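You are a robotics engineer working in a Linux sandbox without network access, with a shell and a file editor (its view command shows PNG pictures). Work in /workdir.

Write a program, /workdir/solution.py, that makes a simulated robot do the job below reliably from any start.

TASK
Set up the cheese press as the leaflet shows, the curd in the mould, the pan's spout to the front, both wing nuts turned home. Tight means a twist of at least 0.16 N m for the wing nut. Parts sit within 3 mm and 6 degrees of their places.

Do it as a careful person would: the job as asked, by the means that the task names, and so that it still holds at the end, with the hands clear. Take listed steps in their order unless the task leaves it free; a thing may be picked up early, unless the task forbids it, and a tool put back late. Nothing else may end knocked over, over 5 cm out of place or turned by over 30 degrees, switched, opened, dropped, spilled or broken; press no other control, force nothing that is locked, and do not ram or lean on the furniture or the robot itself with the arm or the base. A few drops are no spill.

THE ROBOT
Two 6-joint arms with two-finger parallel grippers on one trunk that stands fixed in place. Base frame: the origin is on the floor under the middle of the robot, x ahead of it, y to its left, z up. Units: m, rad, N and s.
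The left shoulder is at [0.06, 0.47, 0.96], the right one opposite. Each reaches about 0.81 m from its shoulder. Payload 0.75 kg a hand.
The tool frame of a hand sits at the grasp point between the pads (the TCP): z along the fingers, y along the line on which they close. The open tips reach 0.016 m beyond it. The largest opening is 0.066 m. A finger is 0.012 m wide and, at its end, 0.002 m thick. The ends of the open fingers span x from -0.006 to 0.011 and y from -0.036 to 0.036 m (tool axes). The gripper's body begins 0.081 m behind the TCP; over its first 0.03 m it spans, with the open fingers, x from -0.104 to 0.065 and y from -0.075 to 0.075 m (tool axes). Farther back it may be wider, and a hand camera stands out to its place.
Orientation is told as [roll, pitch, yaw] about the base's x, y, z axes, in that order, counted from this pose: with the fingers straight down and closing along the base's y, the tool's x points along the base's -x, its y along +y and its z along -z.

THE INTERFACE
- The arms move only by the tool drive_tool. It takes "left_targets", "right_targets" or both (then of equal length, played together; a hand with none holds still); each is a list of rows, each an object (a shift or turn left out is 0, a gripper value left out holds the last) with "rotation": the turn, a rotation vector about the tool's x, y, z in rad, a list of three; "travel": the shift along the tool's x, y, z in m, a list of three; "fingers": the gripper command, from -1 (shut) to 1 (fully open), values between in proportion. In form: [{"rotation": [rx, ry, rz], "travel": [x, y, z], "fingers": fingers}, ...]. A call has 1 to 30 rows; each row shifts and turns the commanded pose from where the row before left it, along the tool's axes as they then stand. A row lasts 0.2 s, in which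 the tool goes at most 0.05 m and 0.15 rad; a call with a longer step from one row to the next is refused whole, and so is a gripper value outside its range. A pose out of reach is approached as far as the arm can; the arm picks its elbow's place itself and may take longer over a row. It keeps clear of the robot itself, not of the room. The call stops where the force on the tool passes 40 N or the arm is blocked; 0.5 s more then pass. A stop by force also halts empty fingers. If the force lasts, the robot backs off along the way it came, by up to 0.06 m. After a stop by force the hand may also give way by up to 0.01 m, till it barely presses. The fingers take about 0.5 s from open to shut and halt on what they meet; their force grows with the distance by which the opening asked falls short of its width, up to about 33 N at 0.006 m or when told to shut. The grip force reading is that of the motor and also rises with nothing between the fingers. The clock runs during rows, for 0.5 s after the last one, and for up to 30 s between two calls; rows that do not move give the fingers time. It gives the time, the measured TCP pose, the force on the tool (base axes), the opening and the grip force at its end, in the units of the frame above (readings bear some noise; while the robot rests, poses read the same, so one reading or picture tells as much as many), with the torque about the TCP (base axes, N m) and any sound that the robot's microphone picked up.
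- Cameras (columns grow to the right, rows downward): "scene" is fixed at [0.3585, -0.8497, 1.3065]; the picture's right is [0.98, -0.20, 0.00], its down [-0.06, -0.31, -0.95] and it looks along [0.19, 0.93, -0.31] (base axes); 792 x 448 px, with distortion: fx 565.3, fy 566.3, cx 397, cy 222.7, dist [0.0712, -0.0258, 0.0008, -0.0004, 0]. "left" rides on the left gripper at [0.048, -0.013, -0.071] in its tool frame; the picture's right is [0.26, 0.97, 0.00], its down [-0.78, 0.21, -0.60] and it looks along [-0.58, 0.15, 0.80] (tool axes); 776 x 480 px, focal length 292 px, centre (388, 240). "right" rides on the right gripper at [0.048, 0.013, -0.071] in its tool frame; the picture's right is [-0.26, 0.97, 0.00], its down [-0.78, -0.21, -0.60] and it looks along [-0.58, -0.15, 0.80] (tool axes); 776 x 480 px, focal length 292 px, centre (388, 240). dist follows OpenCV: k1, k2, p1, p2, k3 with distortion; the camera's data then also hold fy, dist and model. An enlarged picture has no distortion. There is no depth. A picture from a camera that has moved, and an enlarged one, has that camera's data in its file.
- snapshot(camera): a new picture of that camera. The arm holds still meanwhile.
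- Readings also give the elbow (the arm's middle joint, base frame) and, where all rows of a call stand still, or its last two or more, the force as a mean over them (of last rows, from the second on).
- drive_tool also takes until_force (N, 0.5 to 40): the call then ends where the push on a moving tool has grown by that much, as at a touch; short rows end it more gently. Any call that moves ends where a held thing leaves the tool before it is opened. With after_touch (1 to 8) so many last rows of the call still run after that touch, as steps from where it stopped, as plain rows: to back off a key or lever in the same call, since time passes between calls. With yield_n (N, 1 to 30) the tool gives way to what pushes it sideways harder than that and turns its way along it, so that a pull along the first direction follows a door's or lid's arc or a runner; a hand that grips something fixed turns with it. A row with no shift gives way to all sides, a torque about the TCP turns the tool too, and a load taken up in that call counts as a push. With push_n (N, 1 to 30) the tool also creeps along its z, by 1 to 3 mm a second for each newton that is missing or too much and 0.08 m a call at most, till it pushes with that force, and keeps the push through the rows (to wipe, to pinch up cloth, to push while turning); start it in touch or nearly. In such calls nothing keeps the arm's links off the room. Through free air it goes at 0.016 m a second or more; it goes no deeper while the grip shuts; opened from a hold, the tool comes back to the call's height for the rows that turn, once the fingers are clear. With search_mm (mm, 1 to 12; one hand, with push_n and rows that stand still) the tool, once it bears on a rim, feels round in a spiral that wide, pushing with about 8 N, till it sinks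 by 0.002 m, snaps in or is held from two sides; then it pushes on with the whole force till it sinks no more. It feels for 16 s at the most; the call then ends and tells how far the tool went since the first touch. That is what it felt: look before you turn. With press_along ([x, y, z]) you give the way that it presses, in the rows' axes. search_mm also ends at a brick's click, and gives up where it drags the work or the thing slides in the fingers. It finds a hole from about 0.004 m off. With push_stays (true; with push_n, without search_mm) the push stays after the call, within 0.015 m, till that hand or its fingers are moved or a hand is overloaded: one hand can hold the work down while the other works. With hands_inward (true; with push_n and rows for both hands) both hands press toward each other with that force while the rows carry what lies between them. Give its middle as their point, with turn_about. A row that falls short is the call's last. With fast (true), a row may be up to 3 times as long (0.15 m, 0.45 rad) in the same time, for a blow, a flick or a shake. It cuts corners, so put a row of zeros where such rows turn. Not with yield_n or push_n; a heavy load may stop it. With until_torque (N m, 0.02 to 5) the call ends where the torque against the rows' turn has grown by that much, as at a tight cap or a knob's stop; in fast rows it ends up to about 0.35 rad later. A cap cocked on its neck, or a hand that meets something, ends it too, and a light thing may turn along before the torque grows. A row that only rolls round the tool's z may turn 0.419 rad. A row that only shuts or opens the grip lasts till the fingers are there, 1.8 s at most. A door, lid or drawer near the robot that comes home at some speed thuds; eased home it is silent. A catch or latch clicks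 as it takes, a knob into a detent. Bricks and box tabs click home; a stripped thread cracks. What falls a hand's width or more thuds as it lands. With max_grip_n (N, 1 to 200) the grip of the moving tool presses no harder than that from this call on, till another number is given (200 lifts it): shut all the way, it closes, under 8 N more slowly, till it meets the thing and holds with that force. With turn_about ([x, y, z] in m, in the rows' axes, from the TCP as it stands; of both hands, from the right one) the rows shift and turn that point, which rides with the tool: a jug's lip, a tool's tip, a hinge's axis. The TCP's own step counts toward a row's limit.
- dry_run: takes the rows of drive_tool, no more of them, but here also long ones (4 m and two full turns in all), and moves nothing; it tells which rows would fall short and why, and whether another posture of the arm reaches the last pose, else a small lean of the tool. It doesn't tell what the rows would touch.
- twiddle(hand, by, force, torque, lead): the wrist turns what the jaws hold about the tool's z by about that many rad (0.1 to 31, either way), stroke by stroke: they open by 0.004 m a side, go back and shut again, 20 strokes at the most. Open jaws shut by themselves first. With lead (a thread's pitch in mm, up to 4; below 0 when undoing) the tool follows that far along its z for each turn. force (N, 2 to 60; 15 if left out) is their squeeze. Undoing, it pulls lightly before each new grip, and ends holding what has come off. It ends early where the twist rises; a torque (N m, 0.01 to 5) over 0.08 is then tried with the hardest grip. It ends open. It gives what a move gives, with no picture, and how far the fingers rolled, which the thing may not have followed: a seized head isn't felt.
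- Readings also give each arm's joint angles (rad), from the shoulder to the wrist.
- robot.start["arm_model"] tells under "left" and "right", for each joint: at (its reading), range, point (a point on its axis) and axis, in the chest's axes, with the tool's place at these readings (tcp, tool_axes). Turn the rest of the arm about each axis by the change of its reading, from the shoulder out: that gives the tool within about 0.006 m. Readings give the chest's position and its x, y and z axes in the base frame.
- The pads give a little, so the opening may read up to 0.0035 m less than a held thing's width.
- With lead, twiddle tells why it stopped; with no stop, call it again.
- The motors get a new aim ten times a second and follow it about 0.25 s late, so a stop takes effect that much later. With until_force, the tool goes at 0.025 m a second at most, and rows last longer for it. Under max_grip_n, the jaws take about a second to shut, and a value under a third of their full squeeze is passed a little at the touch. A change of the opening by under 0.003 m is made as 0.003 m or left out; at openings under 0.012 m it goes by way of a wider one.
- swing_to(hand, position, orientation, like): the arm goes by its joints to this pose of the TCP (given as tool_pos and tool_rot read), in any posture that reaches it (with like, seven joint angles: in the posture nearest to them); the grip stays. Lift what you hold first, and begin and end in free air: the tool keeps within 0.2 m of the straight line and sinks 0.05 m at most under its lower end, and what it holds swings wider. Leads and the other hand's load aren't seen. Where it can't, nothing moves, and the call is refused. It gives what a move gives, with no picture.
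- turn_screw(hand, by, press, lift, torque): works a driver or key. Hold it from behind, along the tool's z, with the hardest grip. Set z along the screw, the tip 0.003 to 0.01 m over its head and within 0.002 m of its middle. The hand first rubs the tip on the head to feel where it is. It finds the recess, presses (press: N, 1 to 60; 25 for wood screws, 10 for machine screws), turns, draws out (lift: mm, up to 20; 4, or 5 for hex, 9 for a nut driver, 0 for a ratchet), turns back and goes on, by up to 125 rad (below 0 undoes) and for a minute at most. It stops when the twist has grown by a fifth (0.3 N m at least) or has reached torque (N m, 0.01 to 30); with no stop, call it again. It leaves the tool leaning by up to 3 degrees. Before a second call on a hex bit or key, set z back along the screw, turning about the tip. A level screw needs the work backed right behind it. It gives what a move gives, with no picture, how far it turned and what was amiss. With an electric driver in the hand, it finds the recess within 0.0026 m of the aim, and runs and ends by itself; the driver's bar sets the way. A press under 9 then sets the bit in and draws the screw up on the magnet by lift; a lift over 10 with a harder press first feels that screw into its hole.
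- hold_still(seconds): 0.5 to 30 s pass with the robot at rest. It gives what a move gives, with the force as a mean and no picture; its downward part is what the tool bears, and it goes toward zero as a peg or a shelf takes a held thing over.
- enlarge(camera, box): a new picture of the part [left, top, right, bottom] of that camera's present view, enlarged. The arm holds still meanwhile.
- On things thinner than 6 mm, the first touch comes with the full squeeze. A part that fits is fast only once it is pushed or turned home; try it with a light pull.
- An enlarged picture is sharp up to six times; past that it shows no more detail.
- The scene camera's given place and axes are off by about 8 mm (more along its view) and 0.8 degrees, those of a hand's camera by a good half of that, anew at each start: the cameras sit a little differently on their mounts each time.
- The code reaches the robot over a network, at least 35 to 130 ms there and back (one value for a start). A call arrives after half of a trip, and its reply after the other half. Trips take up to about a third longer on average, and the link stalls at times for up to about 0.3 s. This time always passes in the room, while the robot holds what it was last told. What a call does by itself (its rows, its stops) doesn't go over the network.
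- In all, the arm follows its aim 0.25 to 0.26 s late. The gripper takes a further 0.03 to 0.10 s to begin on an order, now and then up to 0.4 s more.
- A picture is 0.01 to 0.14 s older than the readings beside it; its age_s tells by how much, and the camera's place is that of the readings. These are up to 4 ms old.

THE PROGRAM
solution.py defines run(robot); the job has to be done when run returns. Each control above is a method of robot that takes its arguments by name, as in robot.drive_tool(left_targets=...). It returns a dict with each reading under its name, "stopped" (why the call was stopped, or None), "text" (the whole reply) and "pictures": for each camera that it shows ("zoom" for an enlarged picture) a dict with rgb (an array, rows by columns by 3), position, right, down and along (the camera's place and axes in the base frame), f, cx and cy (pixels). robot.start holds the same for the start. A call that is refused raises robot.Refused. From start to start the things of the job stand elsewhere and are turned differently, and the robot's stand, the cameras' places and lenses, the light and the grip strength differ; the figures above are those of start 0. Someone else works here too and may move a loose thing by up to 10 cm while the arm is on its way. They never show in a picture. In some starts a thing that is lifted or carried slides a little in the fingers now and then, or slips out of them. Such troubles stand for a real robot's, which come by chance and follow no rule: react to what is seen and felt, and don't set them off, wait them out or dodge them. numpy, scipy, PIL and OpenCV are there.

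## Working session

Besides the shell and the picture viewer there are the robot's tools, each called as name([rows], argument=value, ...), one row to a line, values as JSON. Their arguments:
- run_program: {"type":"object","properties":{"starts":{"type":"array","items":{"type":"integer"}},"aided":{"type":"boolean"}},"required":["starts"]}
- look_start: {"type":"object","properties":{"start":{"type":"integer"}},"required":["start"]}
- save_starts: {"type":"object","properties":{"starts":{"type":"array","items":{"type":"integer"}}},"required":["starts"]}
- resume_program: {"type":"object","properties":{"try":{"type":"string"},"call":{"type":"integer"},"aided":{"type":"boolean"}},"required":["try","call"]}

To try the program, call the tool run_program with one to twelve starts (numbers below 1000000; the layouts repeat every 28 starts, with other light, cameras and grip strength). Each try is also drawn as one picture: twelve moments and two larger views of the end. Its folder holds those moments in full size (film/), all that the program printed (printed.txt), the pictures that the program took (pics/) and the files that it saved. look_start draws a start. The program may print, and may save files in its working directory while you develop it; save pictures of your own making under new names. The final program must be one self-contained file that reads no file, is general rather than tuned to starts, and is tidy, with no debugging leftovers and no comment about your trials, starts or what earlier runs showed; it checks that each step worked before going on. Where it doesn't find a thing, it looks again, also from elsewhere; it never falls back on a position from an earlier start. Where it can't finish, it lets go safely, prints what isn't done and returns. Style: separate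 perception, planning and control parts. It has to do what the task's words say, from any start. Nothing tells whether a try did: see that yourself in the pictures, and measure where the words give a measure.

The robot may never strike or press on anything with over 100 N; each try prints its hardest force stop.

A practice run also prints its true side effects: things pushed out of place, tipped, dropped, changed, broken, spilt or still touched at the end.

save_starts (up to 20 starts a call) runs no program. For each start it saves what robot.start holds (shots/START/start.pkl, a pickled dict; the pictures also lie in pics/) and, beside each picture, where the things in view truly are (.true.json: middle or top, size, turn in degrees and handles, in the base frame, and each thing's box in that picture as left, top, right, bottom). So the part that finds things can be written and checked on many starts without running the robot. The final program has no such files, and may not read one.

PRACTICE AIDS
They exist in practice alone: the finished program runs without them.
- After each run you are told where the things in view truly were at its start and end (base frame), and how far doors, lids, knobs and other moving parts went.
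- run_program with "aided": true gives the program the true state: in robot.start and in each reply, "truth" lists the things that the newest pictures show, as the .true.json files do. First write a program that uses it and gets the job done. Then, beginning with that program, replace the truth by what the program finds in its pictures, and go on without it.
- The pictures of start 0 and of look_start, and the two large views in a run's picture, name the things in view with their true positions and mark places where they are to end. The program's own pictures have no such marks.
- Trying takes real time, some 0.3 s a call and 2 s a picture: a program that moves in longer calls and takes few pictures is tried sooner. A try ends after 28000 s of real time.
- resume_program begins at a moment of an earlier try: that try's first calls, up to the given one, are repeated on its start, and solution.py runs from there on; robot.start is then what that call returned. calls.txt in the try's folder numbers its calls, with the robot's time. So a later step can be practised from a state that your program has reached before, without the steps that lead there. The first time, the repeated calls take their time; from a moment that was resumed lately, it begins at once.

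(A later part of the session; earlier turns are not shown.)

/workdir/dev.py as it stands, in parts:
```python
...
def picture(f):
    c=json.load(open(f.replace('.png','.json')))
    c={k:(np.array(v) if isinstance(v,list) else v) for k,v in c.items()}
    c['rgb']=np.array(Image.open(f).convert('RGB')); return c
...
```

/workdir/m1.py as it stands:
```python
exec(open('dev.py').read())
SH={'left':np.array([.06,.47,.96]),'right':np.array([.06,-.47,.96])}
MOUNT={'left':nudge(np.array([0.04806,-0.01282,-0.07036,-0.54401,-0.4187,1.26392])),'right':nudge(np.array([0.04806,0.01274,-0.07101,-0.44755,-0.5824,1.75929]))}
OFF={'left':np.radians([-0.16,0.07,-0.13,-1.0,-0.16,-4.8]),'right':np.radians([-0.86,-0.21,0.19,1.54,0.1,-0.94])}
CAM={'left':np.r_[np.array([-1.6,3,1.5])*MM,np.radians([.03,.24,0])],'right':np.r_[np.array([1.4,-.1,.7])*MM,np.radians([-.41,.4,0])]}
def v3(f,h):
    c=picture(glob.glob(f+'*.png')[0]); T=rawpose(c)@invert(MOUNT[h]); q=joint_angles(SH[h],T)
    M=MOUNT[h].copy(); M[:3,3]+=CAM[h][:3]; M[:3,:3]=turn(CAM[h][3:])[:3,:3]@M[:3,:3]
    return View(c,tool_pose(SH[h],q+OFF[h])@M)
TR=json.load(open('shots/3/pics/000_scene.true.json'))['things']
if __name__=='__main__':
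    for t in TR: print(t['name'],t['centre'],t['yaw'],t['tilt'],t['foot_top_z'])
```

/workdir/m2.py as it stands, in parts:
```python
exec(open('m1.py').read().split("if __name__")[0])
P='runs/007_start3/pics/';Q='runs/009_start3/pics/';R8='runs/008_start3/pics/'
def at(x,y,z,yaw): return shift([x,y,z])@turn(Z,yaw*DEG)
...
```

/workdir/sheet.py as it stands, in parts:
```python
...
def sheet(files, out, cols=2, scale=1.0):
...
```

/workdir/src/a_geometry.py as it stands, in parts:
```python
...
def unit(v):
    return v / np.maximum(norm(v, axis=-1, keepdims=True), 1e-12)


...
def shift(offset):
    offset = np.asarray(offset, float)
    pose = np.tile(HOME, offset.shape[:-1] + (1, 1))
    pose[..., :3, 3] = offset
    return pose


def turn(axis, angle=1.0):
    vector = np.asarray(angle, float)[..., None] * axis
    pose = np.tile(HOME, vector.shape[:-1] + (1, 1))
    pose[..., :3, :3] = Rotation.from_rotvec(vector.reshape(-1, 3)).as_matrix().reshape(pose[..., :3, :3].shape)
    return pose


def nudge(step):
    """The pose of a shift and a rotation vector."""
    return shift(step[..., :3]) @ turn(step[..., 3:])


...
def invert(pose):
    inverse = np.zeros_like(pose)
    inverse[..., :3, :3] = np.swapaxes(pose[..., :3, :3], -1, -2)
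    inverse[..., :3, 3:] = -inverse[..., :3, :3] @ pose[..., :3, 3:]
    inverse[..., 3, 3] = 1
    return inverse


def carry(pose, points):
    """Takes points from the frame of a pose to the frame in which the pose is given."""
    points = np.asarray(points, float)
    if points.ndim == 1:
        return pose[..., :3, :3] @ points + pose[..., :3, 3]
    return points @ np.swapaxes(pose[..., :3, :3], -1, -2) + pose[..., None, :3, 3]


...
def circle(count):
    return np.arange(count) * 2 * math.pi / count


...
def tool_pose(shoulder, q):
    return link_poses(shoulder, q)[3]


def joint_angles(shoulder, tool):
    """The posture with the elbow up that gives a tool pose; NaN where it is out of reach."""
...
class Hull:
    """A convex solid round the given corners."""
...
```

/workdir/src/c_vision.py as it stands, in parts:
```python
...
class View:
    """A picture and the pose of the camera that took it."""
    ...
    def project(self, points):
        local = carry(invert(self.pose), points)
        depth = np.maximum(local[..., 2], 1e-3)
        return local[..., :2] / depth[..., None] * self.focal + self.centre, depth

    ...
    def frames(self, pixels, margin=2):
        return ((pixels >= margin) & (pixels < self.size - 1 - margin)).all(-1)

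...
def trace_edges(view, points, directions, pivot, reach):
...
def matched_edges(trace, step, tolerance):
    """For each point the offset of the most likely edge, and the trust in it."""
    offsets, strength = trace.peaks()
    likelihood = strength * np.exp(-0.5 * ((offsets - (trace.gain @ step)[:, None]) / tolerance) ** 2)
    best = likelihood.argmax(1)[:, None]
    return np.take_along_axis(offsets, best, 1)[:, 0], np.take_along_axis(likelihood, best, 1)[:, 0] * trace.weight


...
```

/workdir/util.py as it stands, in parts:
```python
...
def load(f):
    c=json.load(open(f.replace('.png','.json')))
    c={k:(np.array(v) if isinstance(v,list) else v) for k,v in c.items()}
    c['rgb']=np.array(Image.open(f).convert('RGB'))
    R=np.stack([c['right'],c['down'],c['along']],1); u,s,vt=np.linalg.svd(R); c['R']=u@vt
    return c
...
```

View /tmp/s1.png

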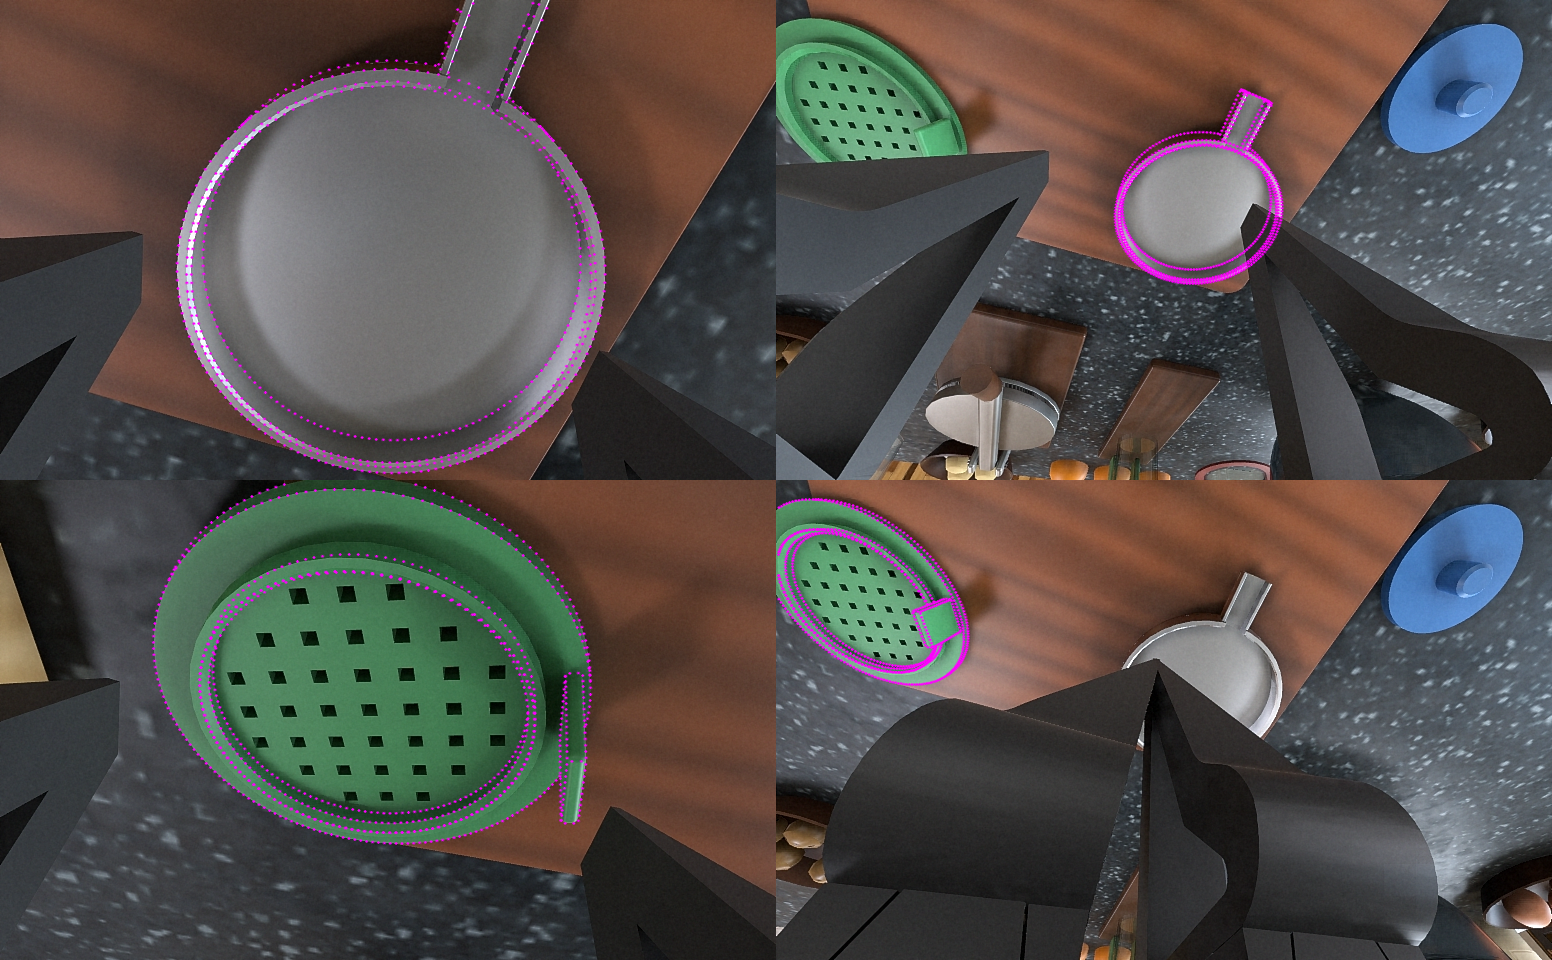

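View /tmp/s2.png

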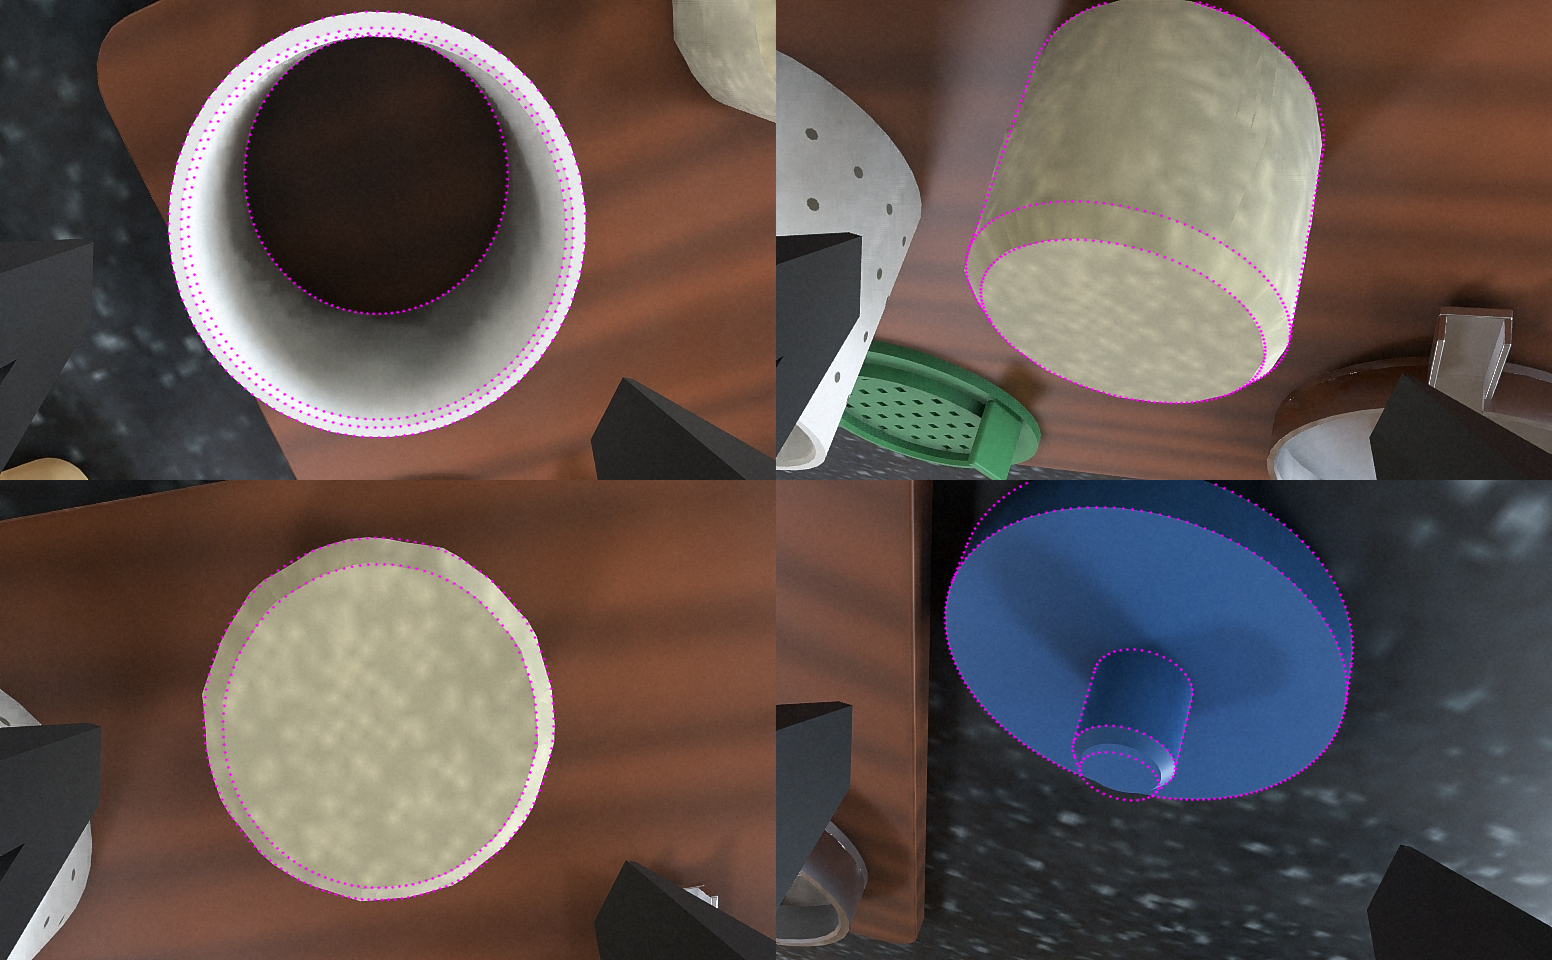

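View /tmp/s3.png

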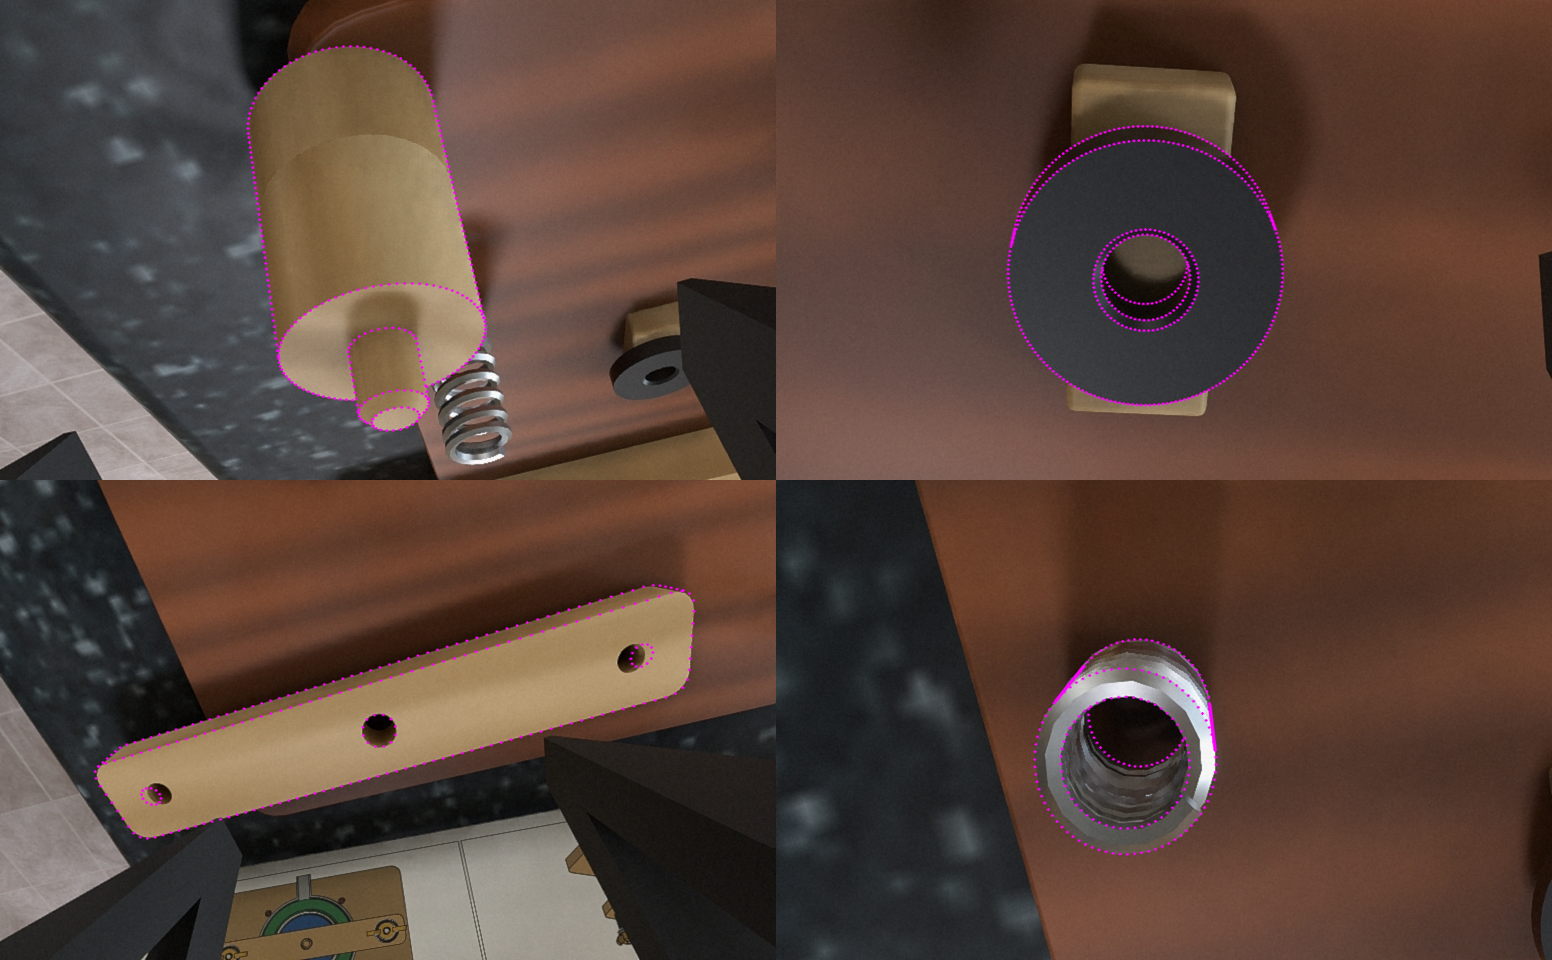

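```bash
cd /workdir; cat > m3.py <<'EOF'
exec(open('m1.py').read().split("if __name__")[0])
P='runs/007_start3/pics/'
PIC=[('right',n,w) for n,w in (('003',.0499),('005',.033),('014',.0659))]+[('left',n,w) for n,w in (('018',.0499),('020',.033),('029',.0659))]
L=pickle.load(open('runs/007_start3/log.pkl','rb')); print([(e['n'],e.get('right_width'),e.get('left_width')) for e in L[:30] if 'right_width' in e or 'left_width' in e])
par=dict(zt=16,x1=8.4,x0=-.7,tt=2,xp=19,tp=11,xo=19,xm=-24,nx=2.4,nz=-2.4,np_=9,nm=-16,y0=0,y1=0,x1o=8.4,zt0=16,y2=0)
def lines(zt,x1,x0,tt,xp,tp,xo,xm,nx,nz,np_,nm,y0,y1,x1o,zt0,y2):
    y=lambda z: y0+(y1-y0)*(16-z)/46
    return np.array([[(x1o,tt,zt),(xo,tp,-30)],[(x1,y0,zt),(xp,y1,-30)],[(x0,y0,zt0),(xm,y2,-40)],[(x1,y0,zt),(x0,y0,zt0)],[(nx,y(nz),nz),(np_,y1,-30)],[(nx,y(nz),nz),(nm,y2,-40)]])*MM
names=list(par); x0=np.r_[list(par.values()),np.zeros(12)]
def mount(h,x):
    M=MOUNT[h].copy(); M[:3,3]+=CAM[h][:3]; M[:3,:3]=turn(CAM[h][3:])[:3,:3]@M[:3,:3]
    d=x[len(names)+(6 if h=='left' else 0):][:6]*MM
    return nudge(d)@M
sh=np.linspace(.06,.94,14)
def pts(x,w):
    l=lines(*x[:len(names)]); out=[];D=[]
    for s in (1,-1):
        k=(l+[0,w/2,0])*[1,s,1]
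        out.append((k[:,None,0]+sh[None,:,None]*(k[:,None,1]-k[:,None,0])).reshape(-1,3)); D.append(np.repeat(unit(k[:,1]-k[:,0]),len(sh),0))
    return np.concatenate(out),np.concatenate(D)
V=[View(picture(glob.glob(P+n+'*.png')[0]),None) for h,n,w in PIC]
x=x0.copy(); x[len(names)+5]=0; x[len(names)+11]=0
sig=np.r_[[5]*len(names),[.2,.2,.2,2,2,50]*2]
for it,reach in enumerate((4,3,2,1.5,1,1,1)):
    obs=[]
    for v,(h,n,w) in zip(V,PIC):
        v.pose=mount(h,x); Pp,D=pts(x,w); m=v.frames(v.project(Pp)[0],5)
        tr=trace_edges(v,Pp[m],D[m],HOME,reach*MM); o,t=matched_edges(tr,np.zeros(6),3)
        u,dep=v.project(Pp[m]); nn=unit(v.project(Pp[m]+1e-4*D[m])[0]-u)[:,::-1]*[1,-1]
        obs.append((m,u+nn*(o*tr.stride*v.focal/dep)[:,None],nn,t))
    def res(x):
        r=[]
        for v,(h,n,w),(m,u,nn,t) in zip(V,PIC,obs):
            v.pose=mount(h,x); r.append(((v.project(pts(x,w)[0][m])[0]-u)*nn).sum(1)*np.sqrt(t))
        return np.r_[np.concatenate(r),(x-x0)/sig]
    x=least_squares(res,x,loss='soft_l1',f_scale=.5).x; r=res(x)
    print(np.median(abs(r)).round(2),' '.join(f'{k}={a:.2f}' for k,a in zip(names,x)),x[len(names):])
I=[]
for v,(h,n,w) in zip(V,PIC):
    v.pose=mount(h,x); im=v.rgb.copy(); im=(255*(im/255)**.6).astype(np.uint8)
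    for u in v.project(pts(x,w)[0])[0]: cv2.circle(im,(int(u[0]*16),int(u[1]*16)),16,(255,0,255),-1,cv2.LINE_AA,4)
    I.append(im)
sheet([I[1],I[2],I[4],I[5]],'/tmp/s1.png',2)
EOF
python3 m3.py
```

```text
[(1, 0.0659, 0.0659), (2, 0.0499, 0.0659), (4, 0.033, 0.0659), (6, 0.017, 0.0659), (8, 0.0061, 0.0659), (10, 0.0, 0.0659), (12, 0.0659, 0.0659), (14, 0.0659, 0.0659), (15, 0.0659, 0.0499), (17, 0.0659, 0.033), (19, 0.0659, 0.017), (21, 0.0659, 0.0061), (23, 0.0659, 0.0), (25, 0.0659, 0.0659), (27, 0.0659, 0.0659), (30, 0.0659, 0.0659)]
0.94 zt=16.15 x1=9.65 x0=1.18 tt=2.60 xp=18.47 tp=13.12 xo=19.59 xm=-22.02 nx=2.57 nz=-3.20 np_=8.98 nm=-18.76 y0=0.10 y1=0.30 x1o=8.00 zt0=15.97 y2=0.94 [ -0.61   0.39   0.1   -4.64   3.48   4.24   0.31   0.78  -0.15 -50.92  -2.56 -26.6 ]
0.69 zt=16.39 x1=9.42 x0=-0.65 tt=2.63 xp=18.82 tp=15.87 xo=19.49 xm=-17.29 nx=3.39 nz=-3.90 np_=9.62 nm=-18.84 y0=0.08 y1=0.18 x1o=7.89 zt0=15.73 y2=1.14 [ -0.52   0.41   0.2   -3.58   3.45   2.84   0.27   0.84  -0.2  -54.91 -16.   -38.14]
0.49 zt=16.10 x1=9.23 x0=-0.86 tt=2.50 xp=18.80 tp=18.56 xo=18.60 xm=-16.61 nx=3.79 nz=-4.64 np_=9.67 nm=-18.96 y0=0.05 y1=0.13 x1o=8.02 zt0=15.79 y2=1.26 [ -0.57   0.43   0.27  -3.31   5.12   0.14   0.32   0.94  -0.44 -51.59 -13.08 -37.63]
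0.38 zt=16.08 x1=9.09 x0=-1.03 tt=2.27 xp=18.67 tp=20.38 xo=18.03 xm=-16.01 nx=3.91 nz=-5.07 np_=9.61 nm=-18.73 y0=0.06 y1=0.31 x1o=8.12 zt0=15.87 y2=1.23 [ -0.57   0.51   0.31  -0.54   4.29   1.02   0.37   1.03  -0.56 -45.77  -7.6  -35.64]
0.33 zt=16.29 x1=8.83 x0=-1.20 tt=1.93 xp=18.61 tp=21.84 xo=17.66 xm=-15.83 nx=3.87 nz=-4.85 np_=9.50 nm=-18.71 y0=0.12 y1=0.66 x1o=8.23 zt0=16.12 y2=1.38 [ -0.52   0.63   0.37   3.54   1.43   3.35   0.43   1.15  -0.52 -37.65  -1.61 -32.3 ]
0.33 zt=16.29 x1=8.76 x0=-1.24 tt=1.81 xp=18.64 tp=22.53 xo=17.50 xm=-16.40 nx=3.90 nz=-4.93 np_=9.55 nm=-19.20 y0=0.13 y1=0.75 x1o=8.28 zt0=16.11 y2=1.79 [ -0.49   0.68   0.35   6.05   0.88   4.1    0.44   1.22  -0.53 -34.41  -0.93 -31.21]
0.34 zt=16.31 x1=8.74 x0=-1.22 tt=1.62 xp=18.67 tp=23.10 xo=17.34 xm=-16.91 nx=3.91 nz=-5.00 np_=9.60 nm=-19.92 y0=0.13 y1=0.81 x1o=8.37 zt0=16.14 y2=2.16 [ -0.47   0.74   0.4    9.05   0.53   5.9    0.44   1.27  -0.49 -31.82  -0.56 -29.89]
```

View /tmp/s1.png

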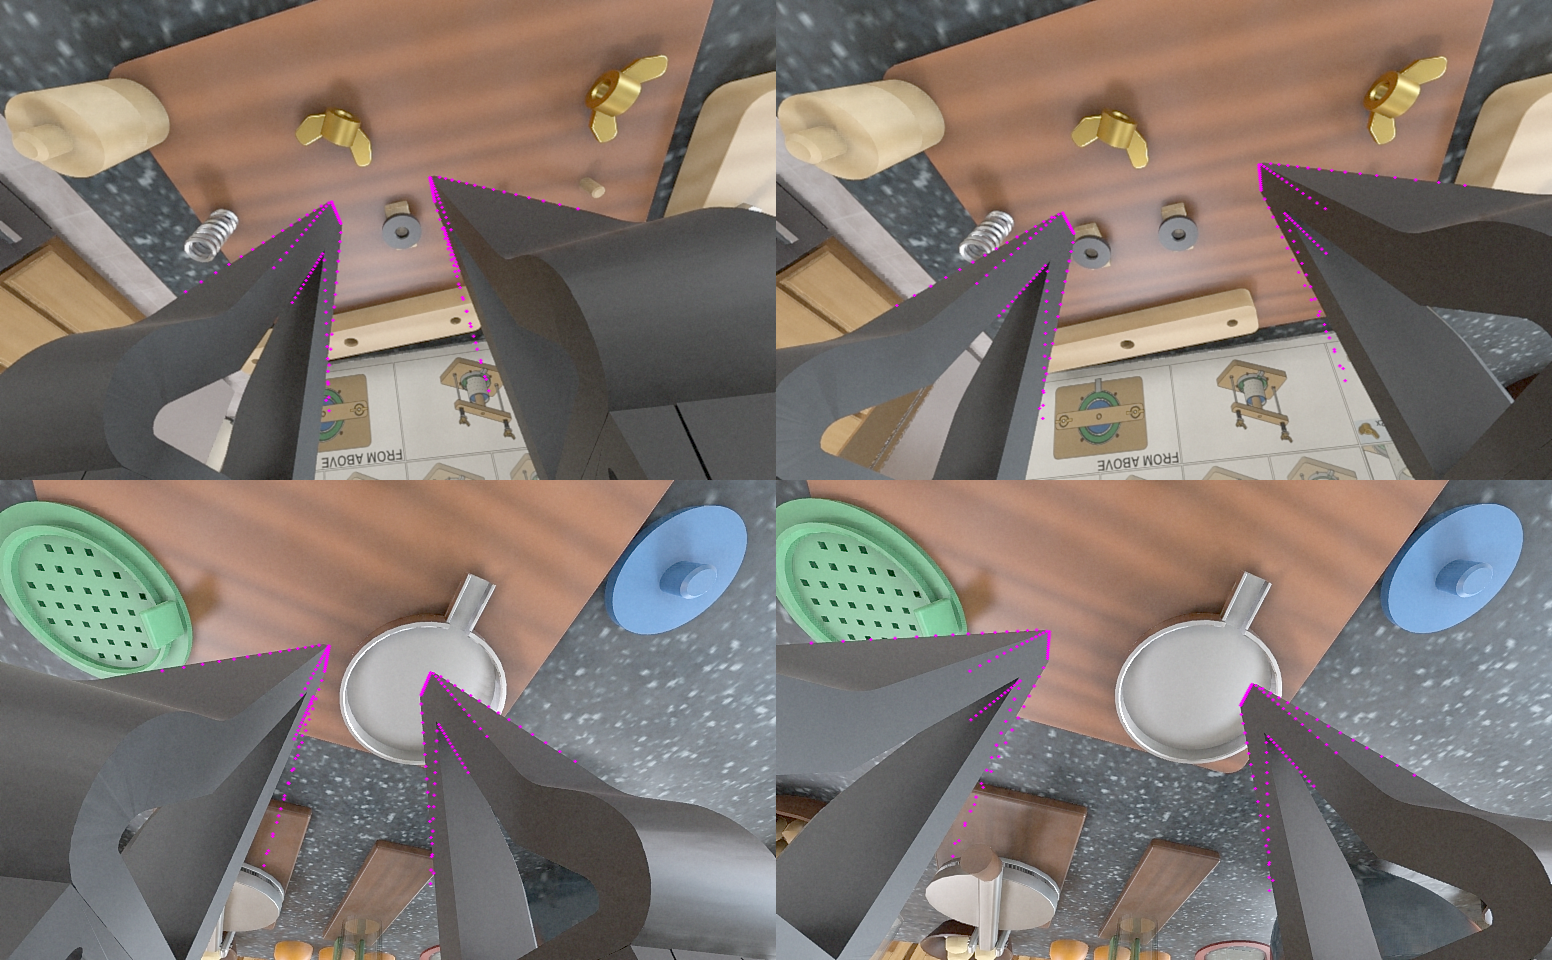

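```bash
cd /workdir; sed -i 's/^par=dict(zt=16.*/par=dict(zt=16.2,x1=8.7,x0=-1.2,tt=1.7,xp=18.6,tp=23,xo=17.5,xm=-12.5,nx=3.9,nz=-5,np_=9.6,nm=-7,y0=0.1,y1=2,x1o=8.4,zt0=16.1,y2=2.5)/; s/enumerate((4,3,2,1.5,1,1,1))/enumerate((3,2,2,2,1.5,1.5,1,1,1,1,.7,.7))/; s/^x=x0.copy().*/x=x0.copy(); x[len(names)+11]=-25/; s/^    print(np.median/    if it>8: print(np.median/' m3.py; python3 m3.py | tail -3
```

```text
0.13 zt=16.12 x1=8.90 x0=-1.12 tt=2.06 xp=17.53 tp=21.88 xo=18.05 xm=-21.27 nx=2.35 nz=-1.25 np_=7.74 nm=-11.16 y0=-0.03 y1=5.05 x1o=8.59 zt0=16.06 y2=5.52 [-0.18  0.55  0.54  0.95  0.46  1.81  0.65  2.02 -0.23  0.42 -0.48 -7.42]
0.14 zt=16.11 x1=8.91 x0=-1.12 tt=2.05 xp=17.53 tp=21.88 xo=18.04 xm=-21.27 nx=2.35 nz=-1.26 np_=7.74 nm=-11.16 y0=-0.03 y1=5.05 x1o=8.59 zt0=16.05 y2=5.52 [-0.18  0.55  0.54  0.95  0.46  1.82  0.65  2.02 -0.23  0.43 -0.48 -7.41]
0.13 zt=16.12 x1=8.90 x0=-1.12 tt=2.04 xp=17.53 tp=21.89 xo=18.04 xm=-21.27 nx=2.35 nz=-1.25 np_=7.74 nm=-11.16 y0=-0.03 y1=5.05 x1o=8.59 zt0=16.06 y2=5.52 [-0.18  0.55  0.54  0.94  0.45  1.79  0.65  2.02 -0.23  0.42 -0.48 -7.41]
```

View /tmp/s1.png

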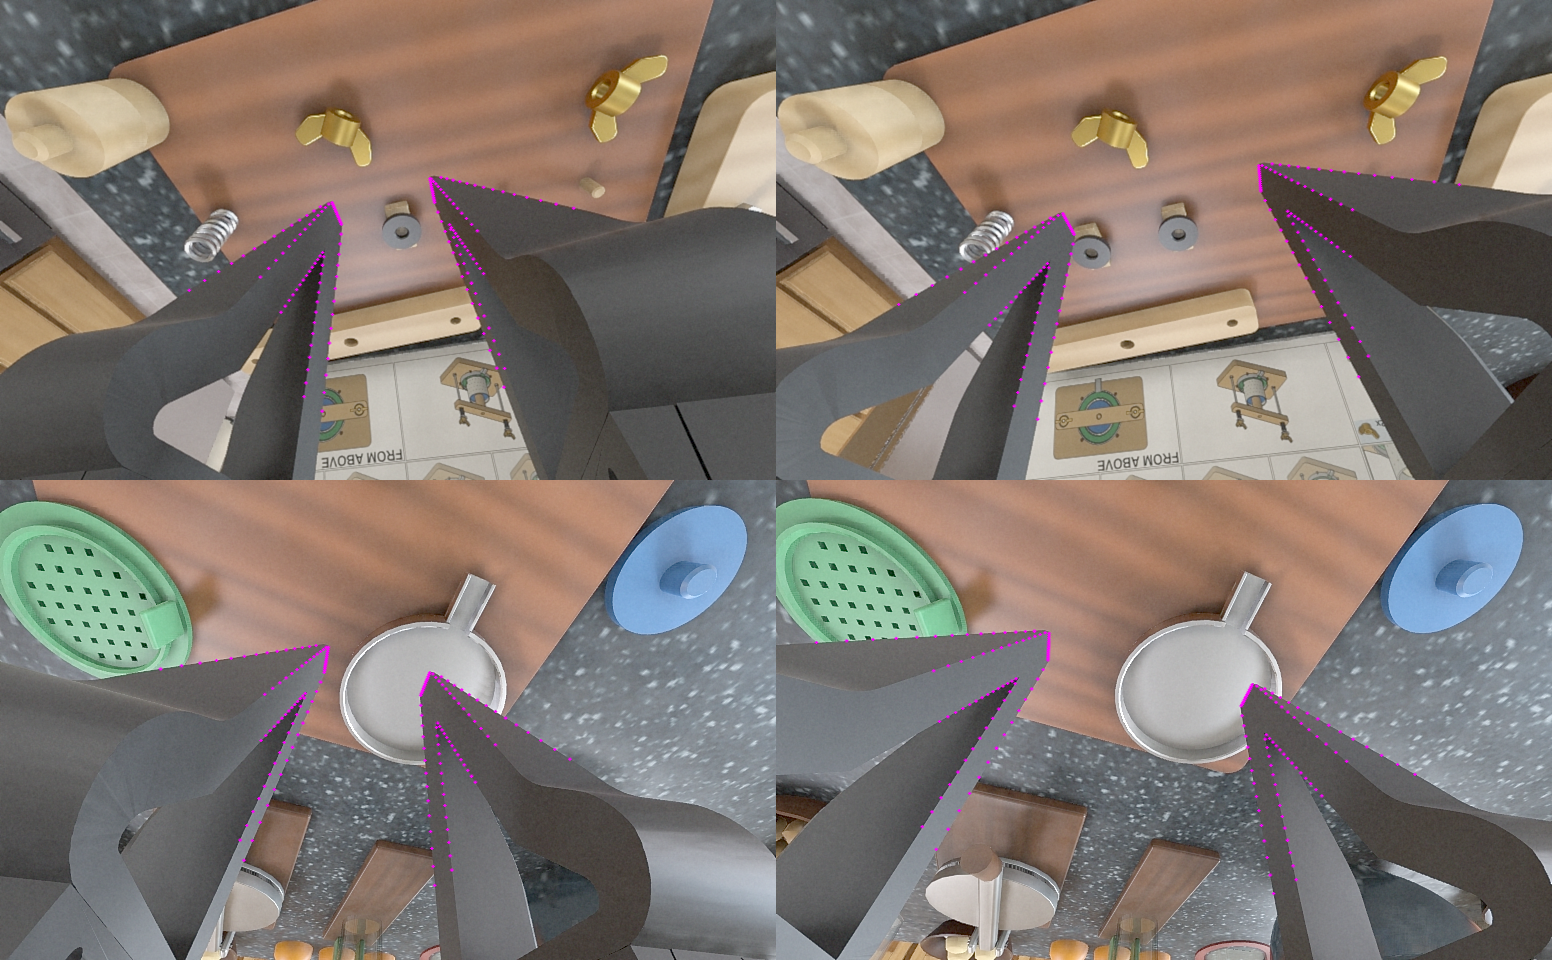

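```bash
cd /workdir; sed -i "s/CAM={'left':np.r_\[np.array(\[-1.6,3,1.5\])/CAM={'left':np.r_[np.array([-1.0,4.7,1.3])/; s/'right':np.r_\[np.array(\[1.4,-.1,.7\])/'right':np.r_[np.array([1.2,.5,1.2])/" m1.py; cat > m4.py <<'EOF'
exec(open('m1.py').read().split("if __name__")[0])
Q='runs/009_start3/pics/'
L=pickle.load(open('runs/009_start3/log.pkl','rb'))
E=[e for e in L if 'right_tool_pos' in e]
print([(e['n'],e['name'],e['tag']) for e in L][:14]); print(sorted(os.listdir(Q))[:60:2])
def tool(e,h):
    T=shift(e[h+'_tool_pos']); T[:3,:3]=Rotation.from_euler('xyz',e[h+'_tool_rot']).as_matrix()@np.diag([-1,1,-1.]); return tool_pose(SH[h],joint_angles(SH[h],T)+OFF[h])
def hand(w):
    S=[]
    for s in (1,-1):
        f=lambda L:[(x,s*(w/2+t),z) for x,t,z in L]
        S.append(Hull(f([(x,t,16.1) for x in (-1.1,8.9) for t in (0,2)]+[(x,t,-40) for x in (-21.3,19.5) for t in (5.6,26)])))
        S.append(Hull(f([(x,t,-40) for x in (-21.3,19.5) for t in (5.6,26)]+[(x,t,z) for x,z in ((-30,-64),(30,-64),(30,-52)) for t in (6,33)])))
    S+=[box((-28,24),(-60,60),(-102,-64)),box((-34,30),(-75,75),(-112,-100)),box((-105,-45),(-23,23),(-130,-81)),box((38,66),(0,34),(-100,-68)),box((-28,24),(-24,24),(-150,-110))]
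    return S
I=[]
for n,k in (('004',0),('005',0),('011',1),('012',1)):
    v=v3(Q+n,'left'); e=[e for e in E if e['n']<(4 if k==0 else 8)][-1]; T=tool(e,'right'); print(e['n'],e['right_width'],carry(invert(T),v.eye))
    im=(255*(v.rgb/255)**.6).astype(np.uint8)
    for s in hand(e['right_width']*1e3):
        for a,b in s.ends: 
            u=v.project(carry(T,np.array([a,b])))[0]*16; cv2.line(im,tuple(u[0].astype(int)),tuple(u[1].astype(int)),(255,0,255),1,cv2.LINE_AA,4)
    I.append(im)
sheet(I,'/tmp/s1.png',2)
EOF
python3 m4.py
```

```text
[(1, 'swing_to', ''), (2, 'swing_to', 'side'), (3, 'snapshot', 'side'), (4, 'enlarge', 'side'), (5, 'enlarge', 'side'), (6, 'swing_to', ''), (7, 'drive_tool', ''), (8, 'swing_to', 'front'), (9, 'snapshot', 'front'), (10, 'enlarge', 'front'), (11, 'enlarge', 'front'), (12, 'drive_tool', ''), (13, 'enlarge', ''), (14, 'swing_to', '')]
['000_left.json', '000_right.json', '000_scene.json', '003_left.json', '004_zoom.json', '005_zoom.json', '010_left.json', '011_zoom.json', '012_zoom.json', '015_zoom.json', '019_left.json', '020_zoom.json', '025_right.json', '026_zoom.json', '027_zoom.json', '028_zoom.json', '029_zoom.json']
2 0.0659 [ 0.05  0.22 -0.16]
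2 0.0659 [ 0.05  0.22 -0.16]
7 0.0 [-0.22  0.05 -0.16]
7 0.0 [-0.22  0.05 -0.16]
```

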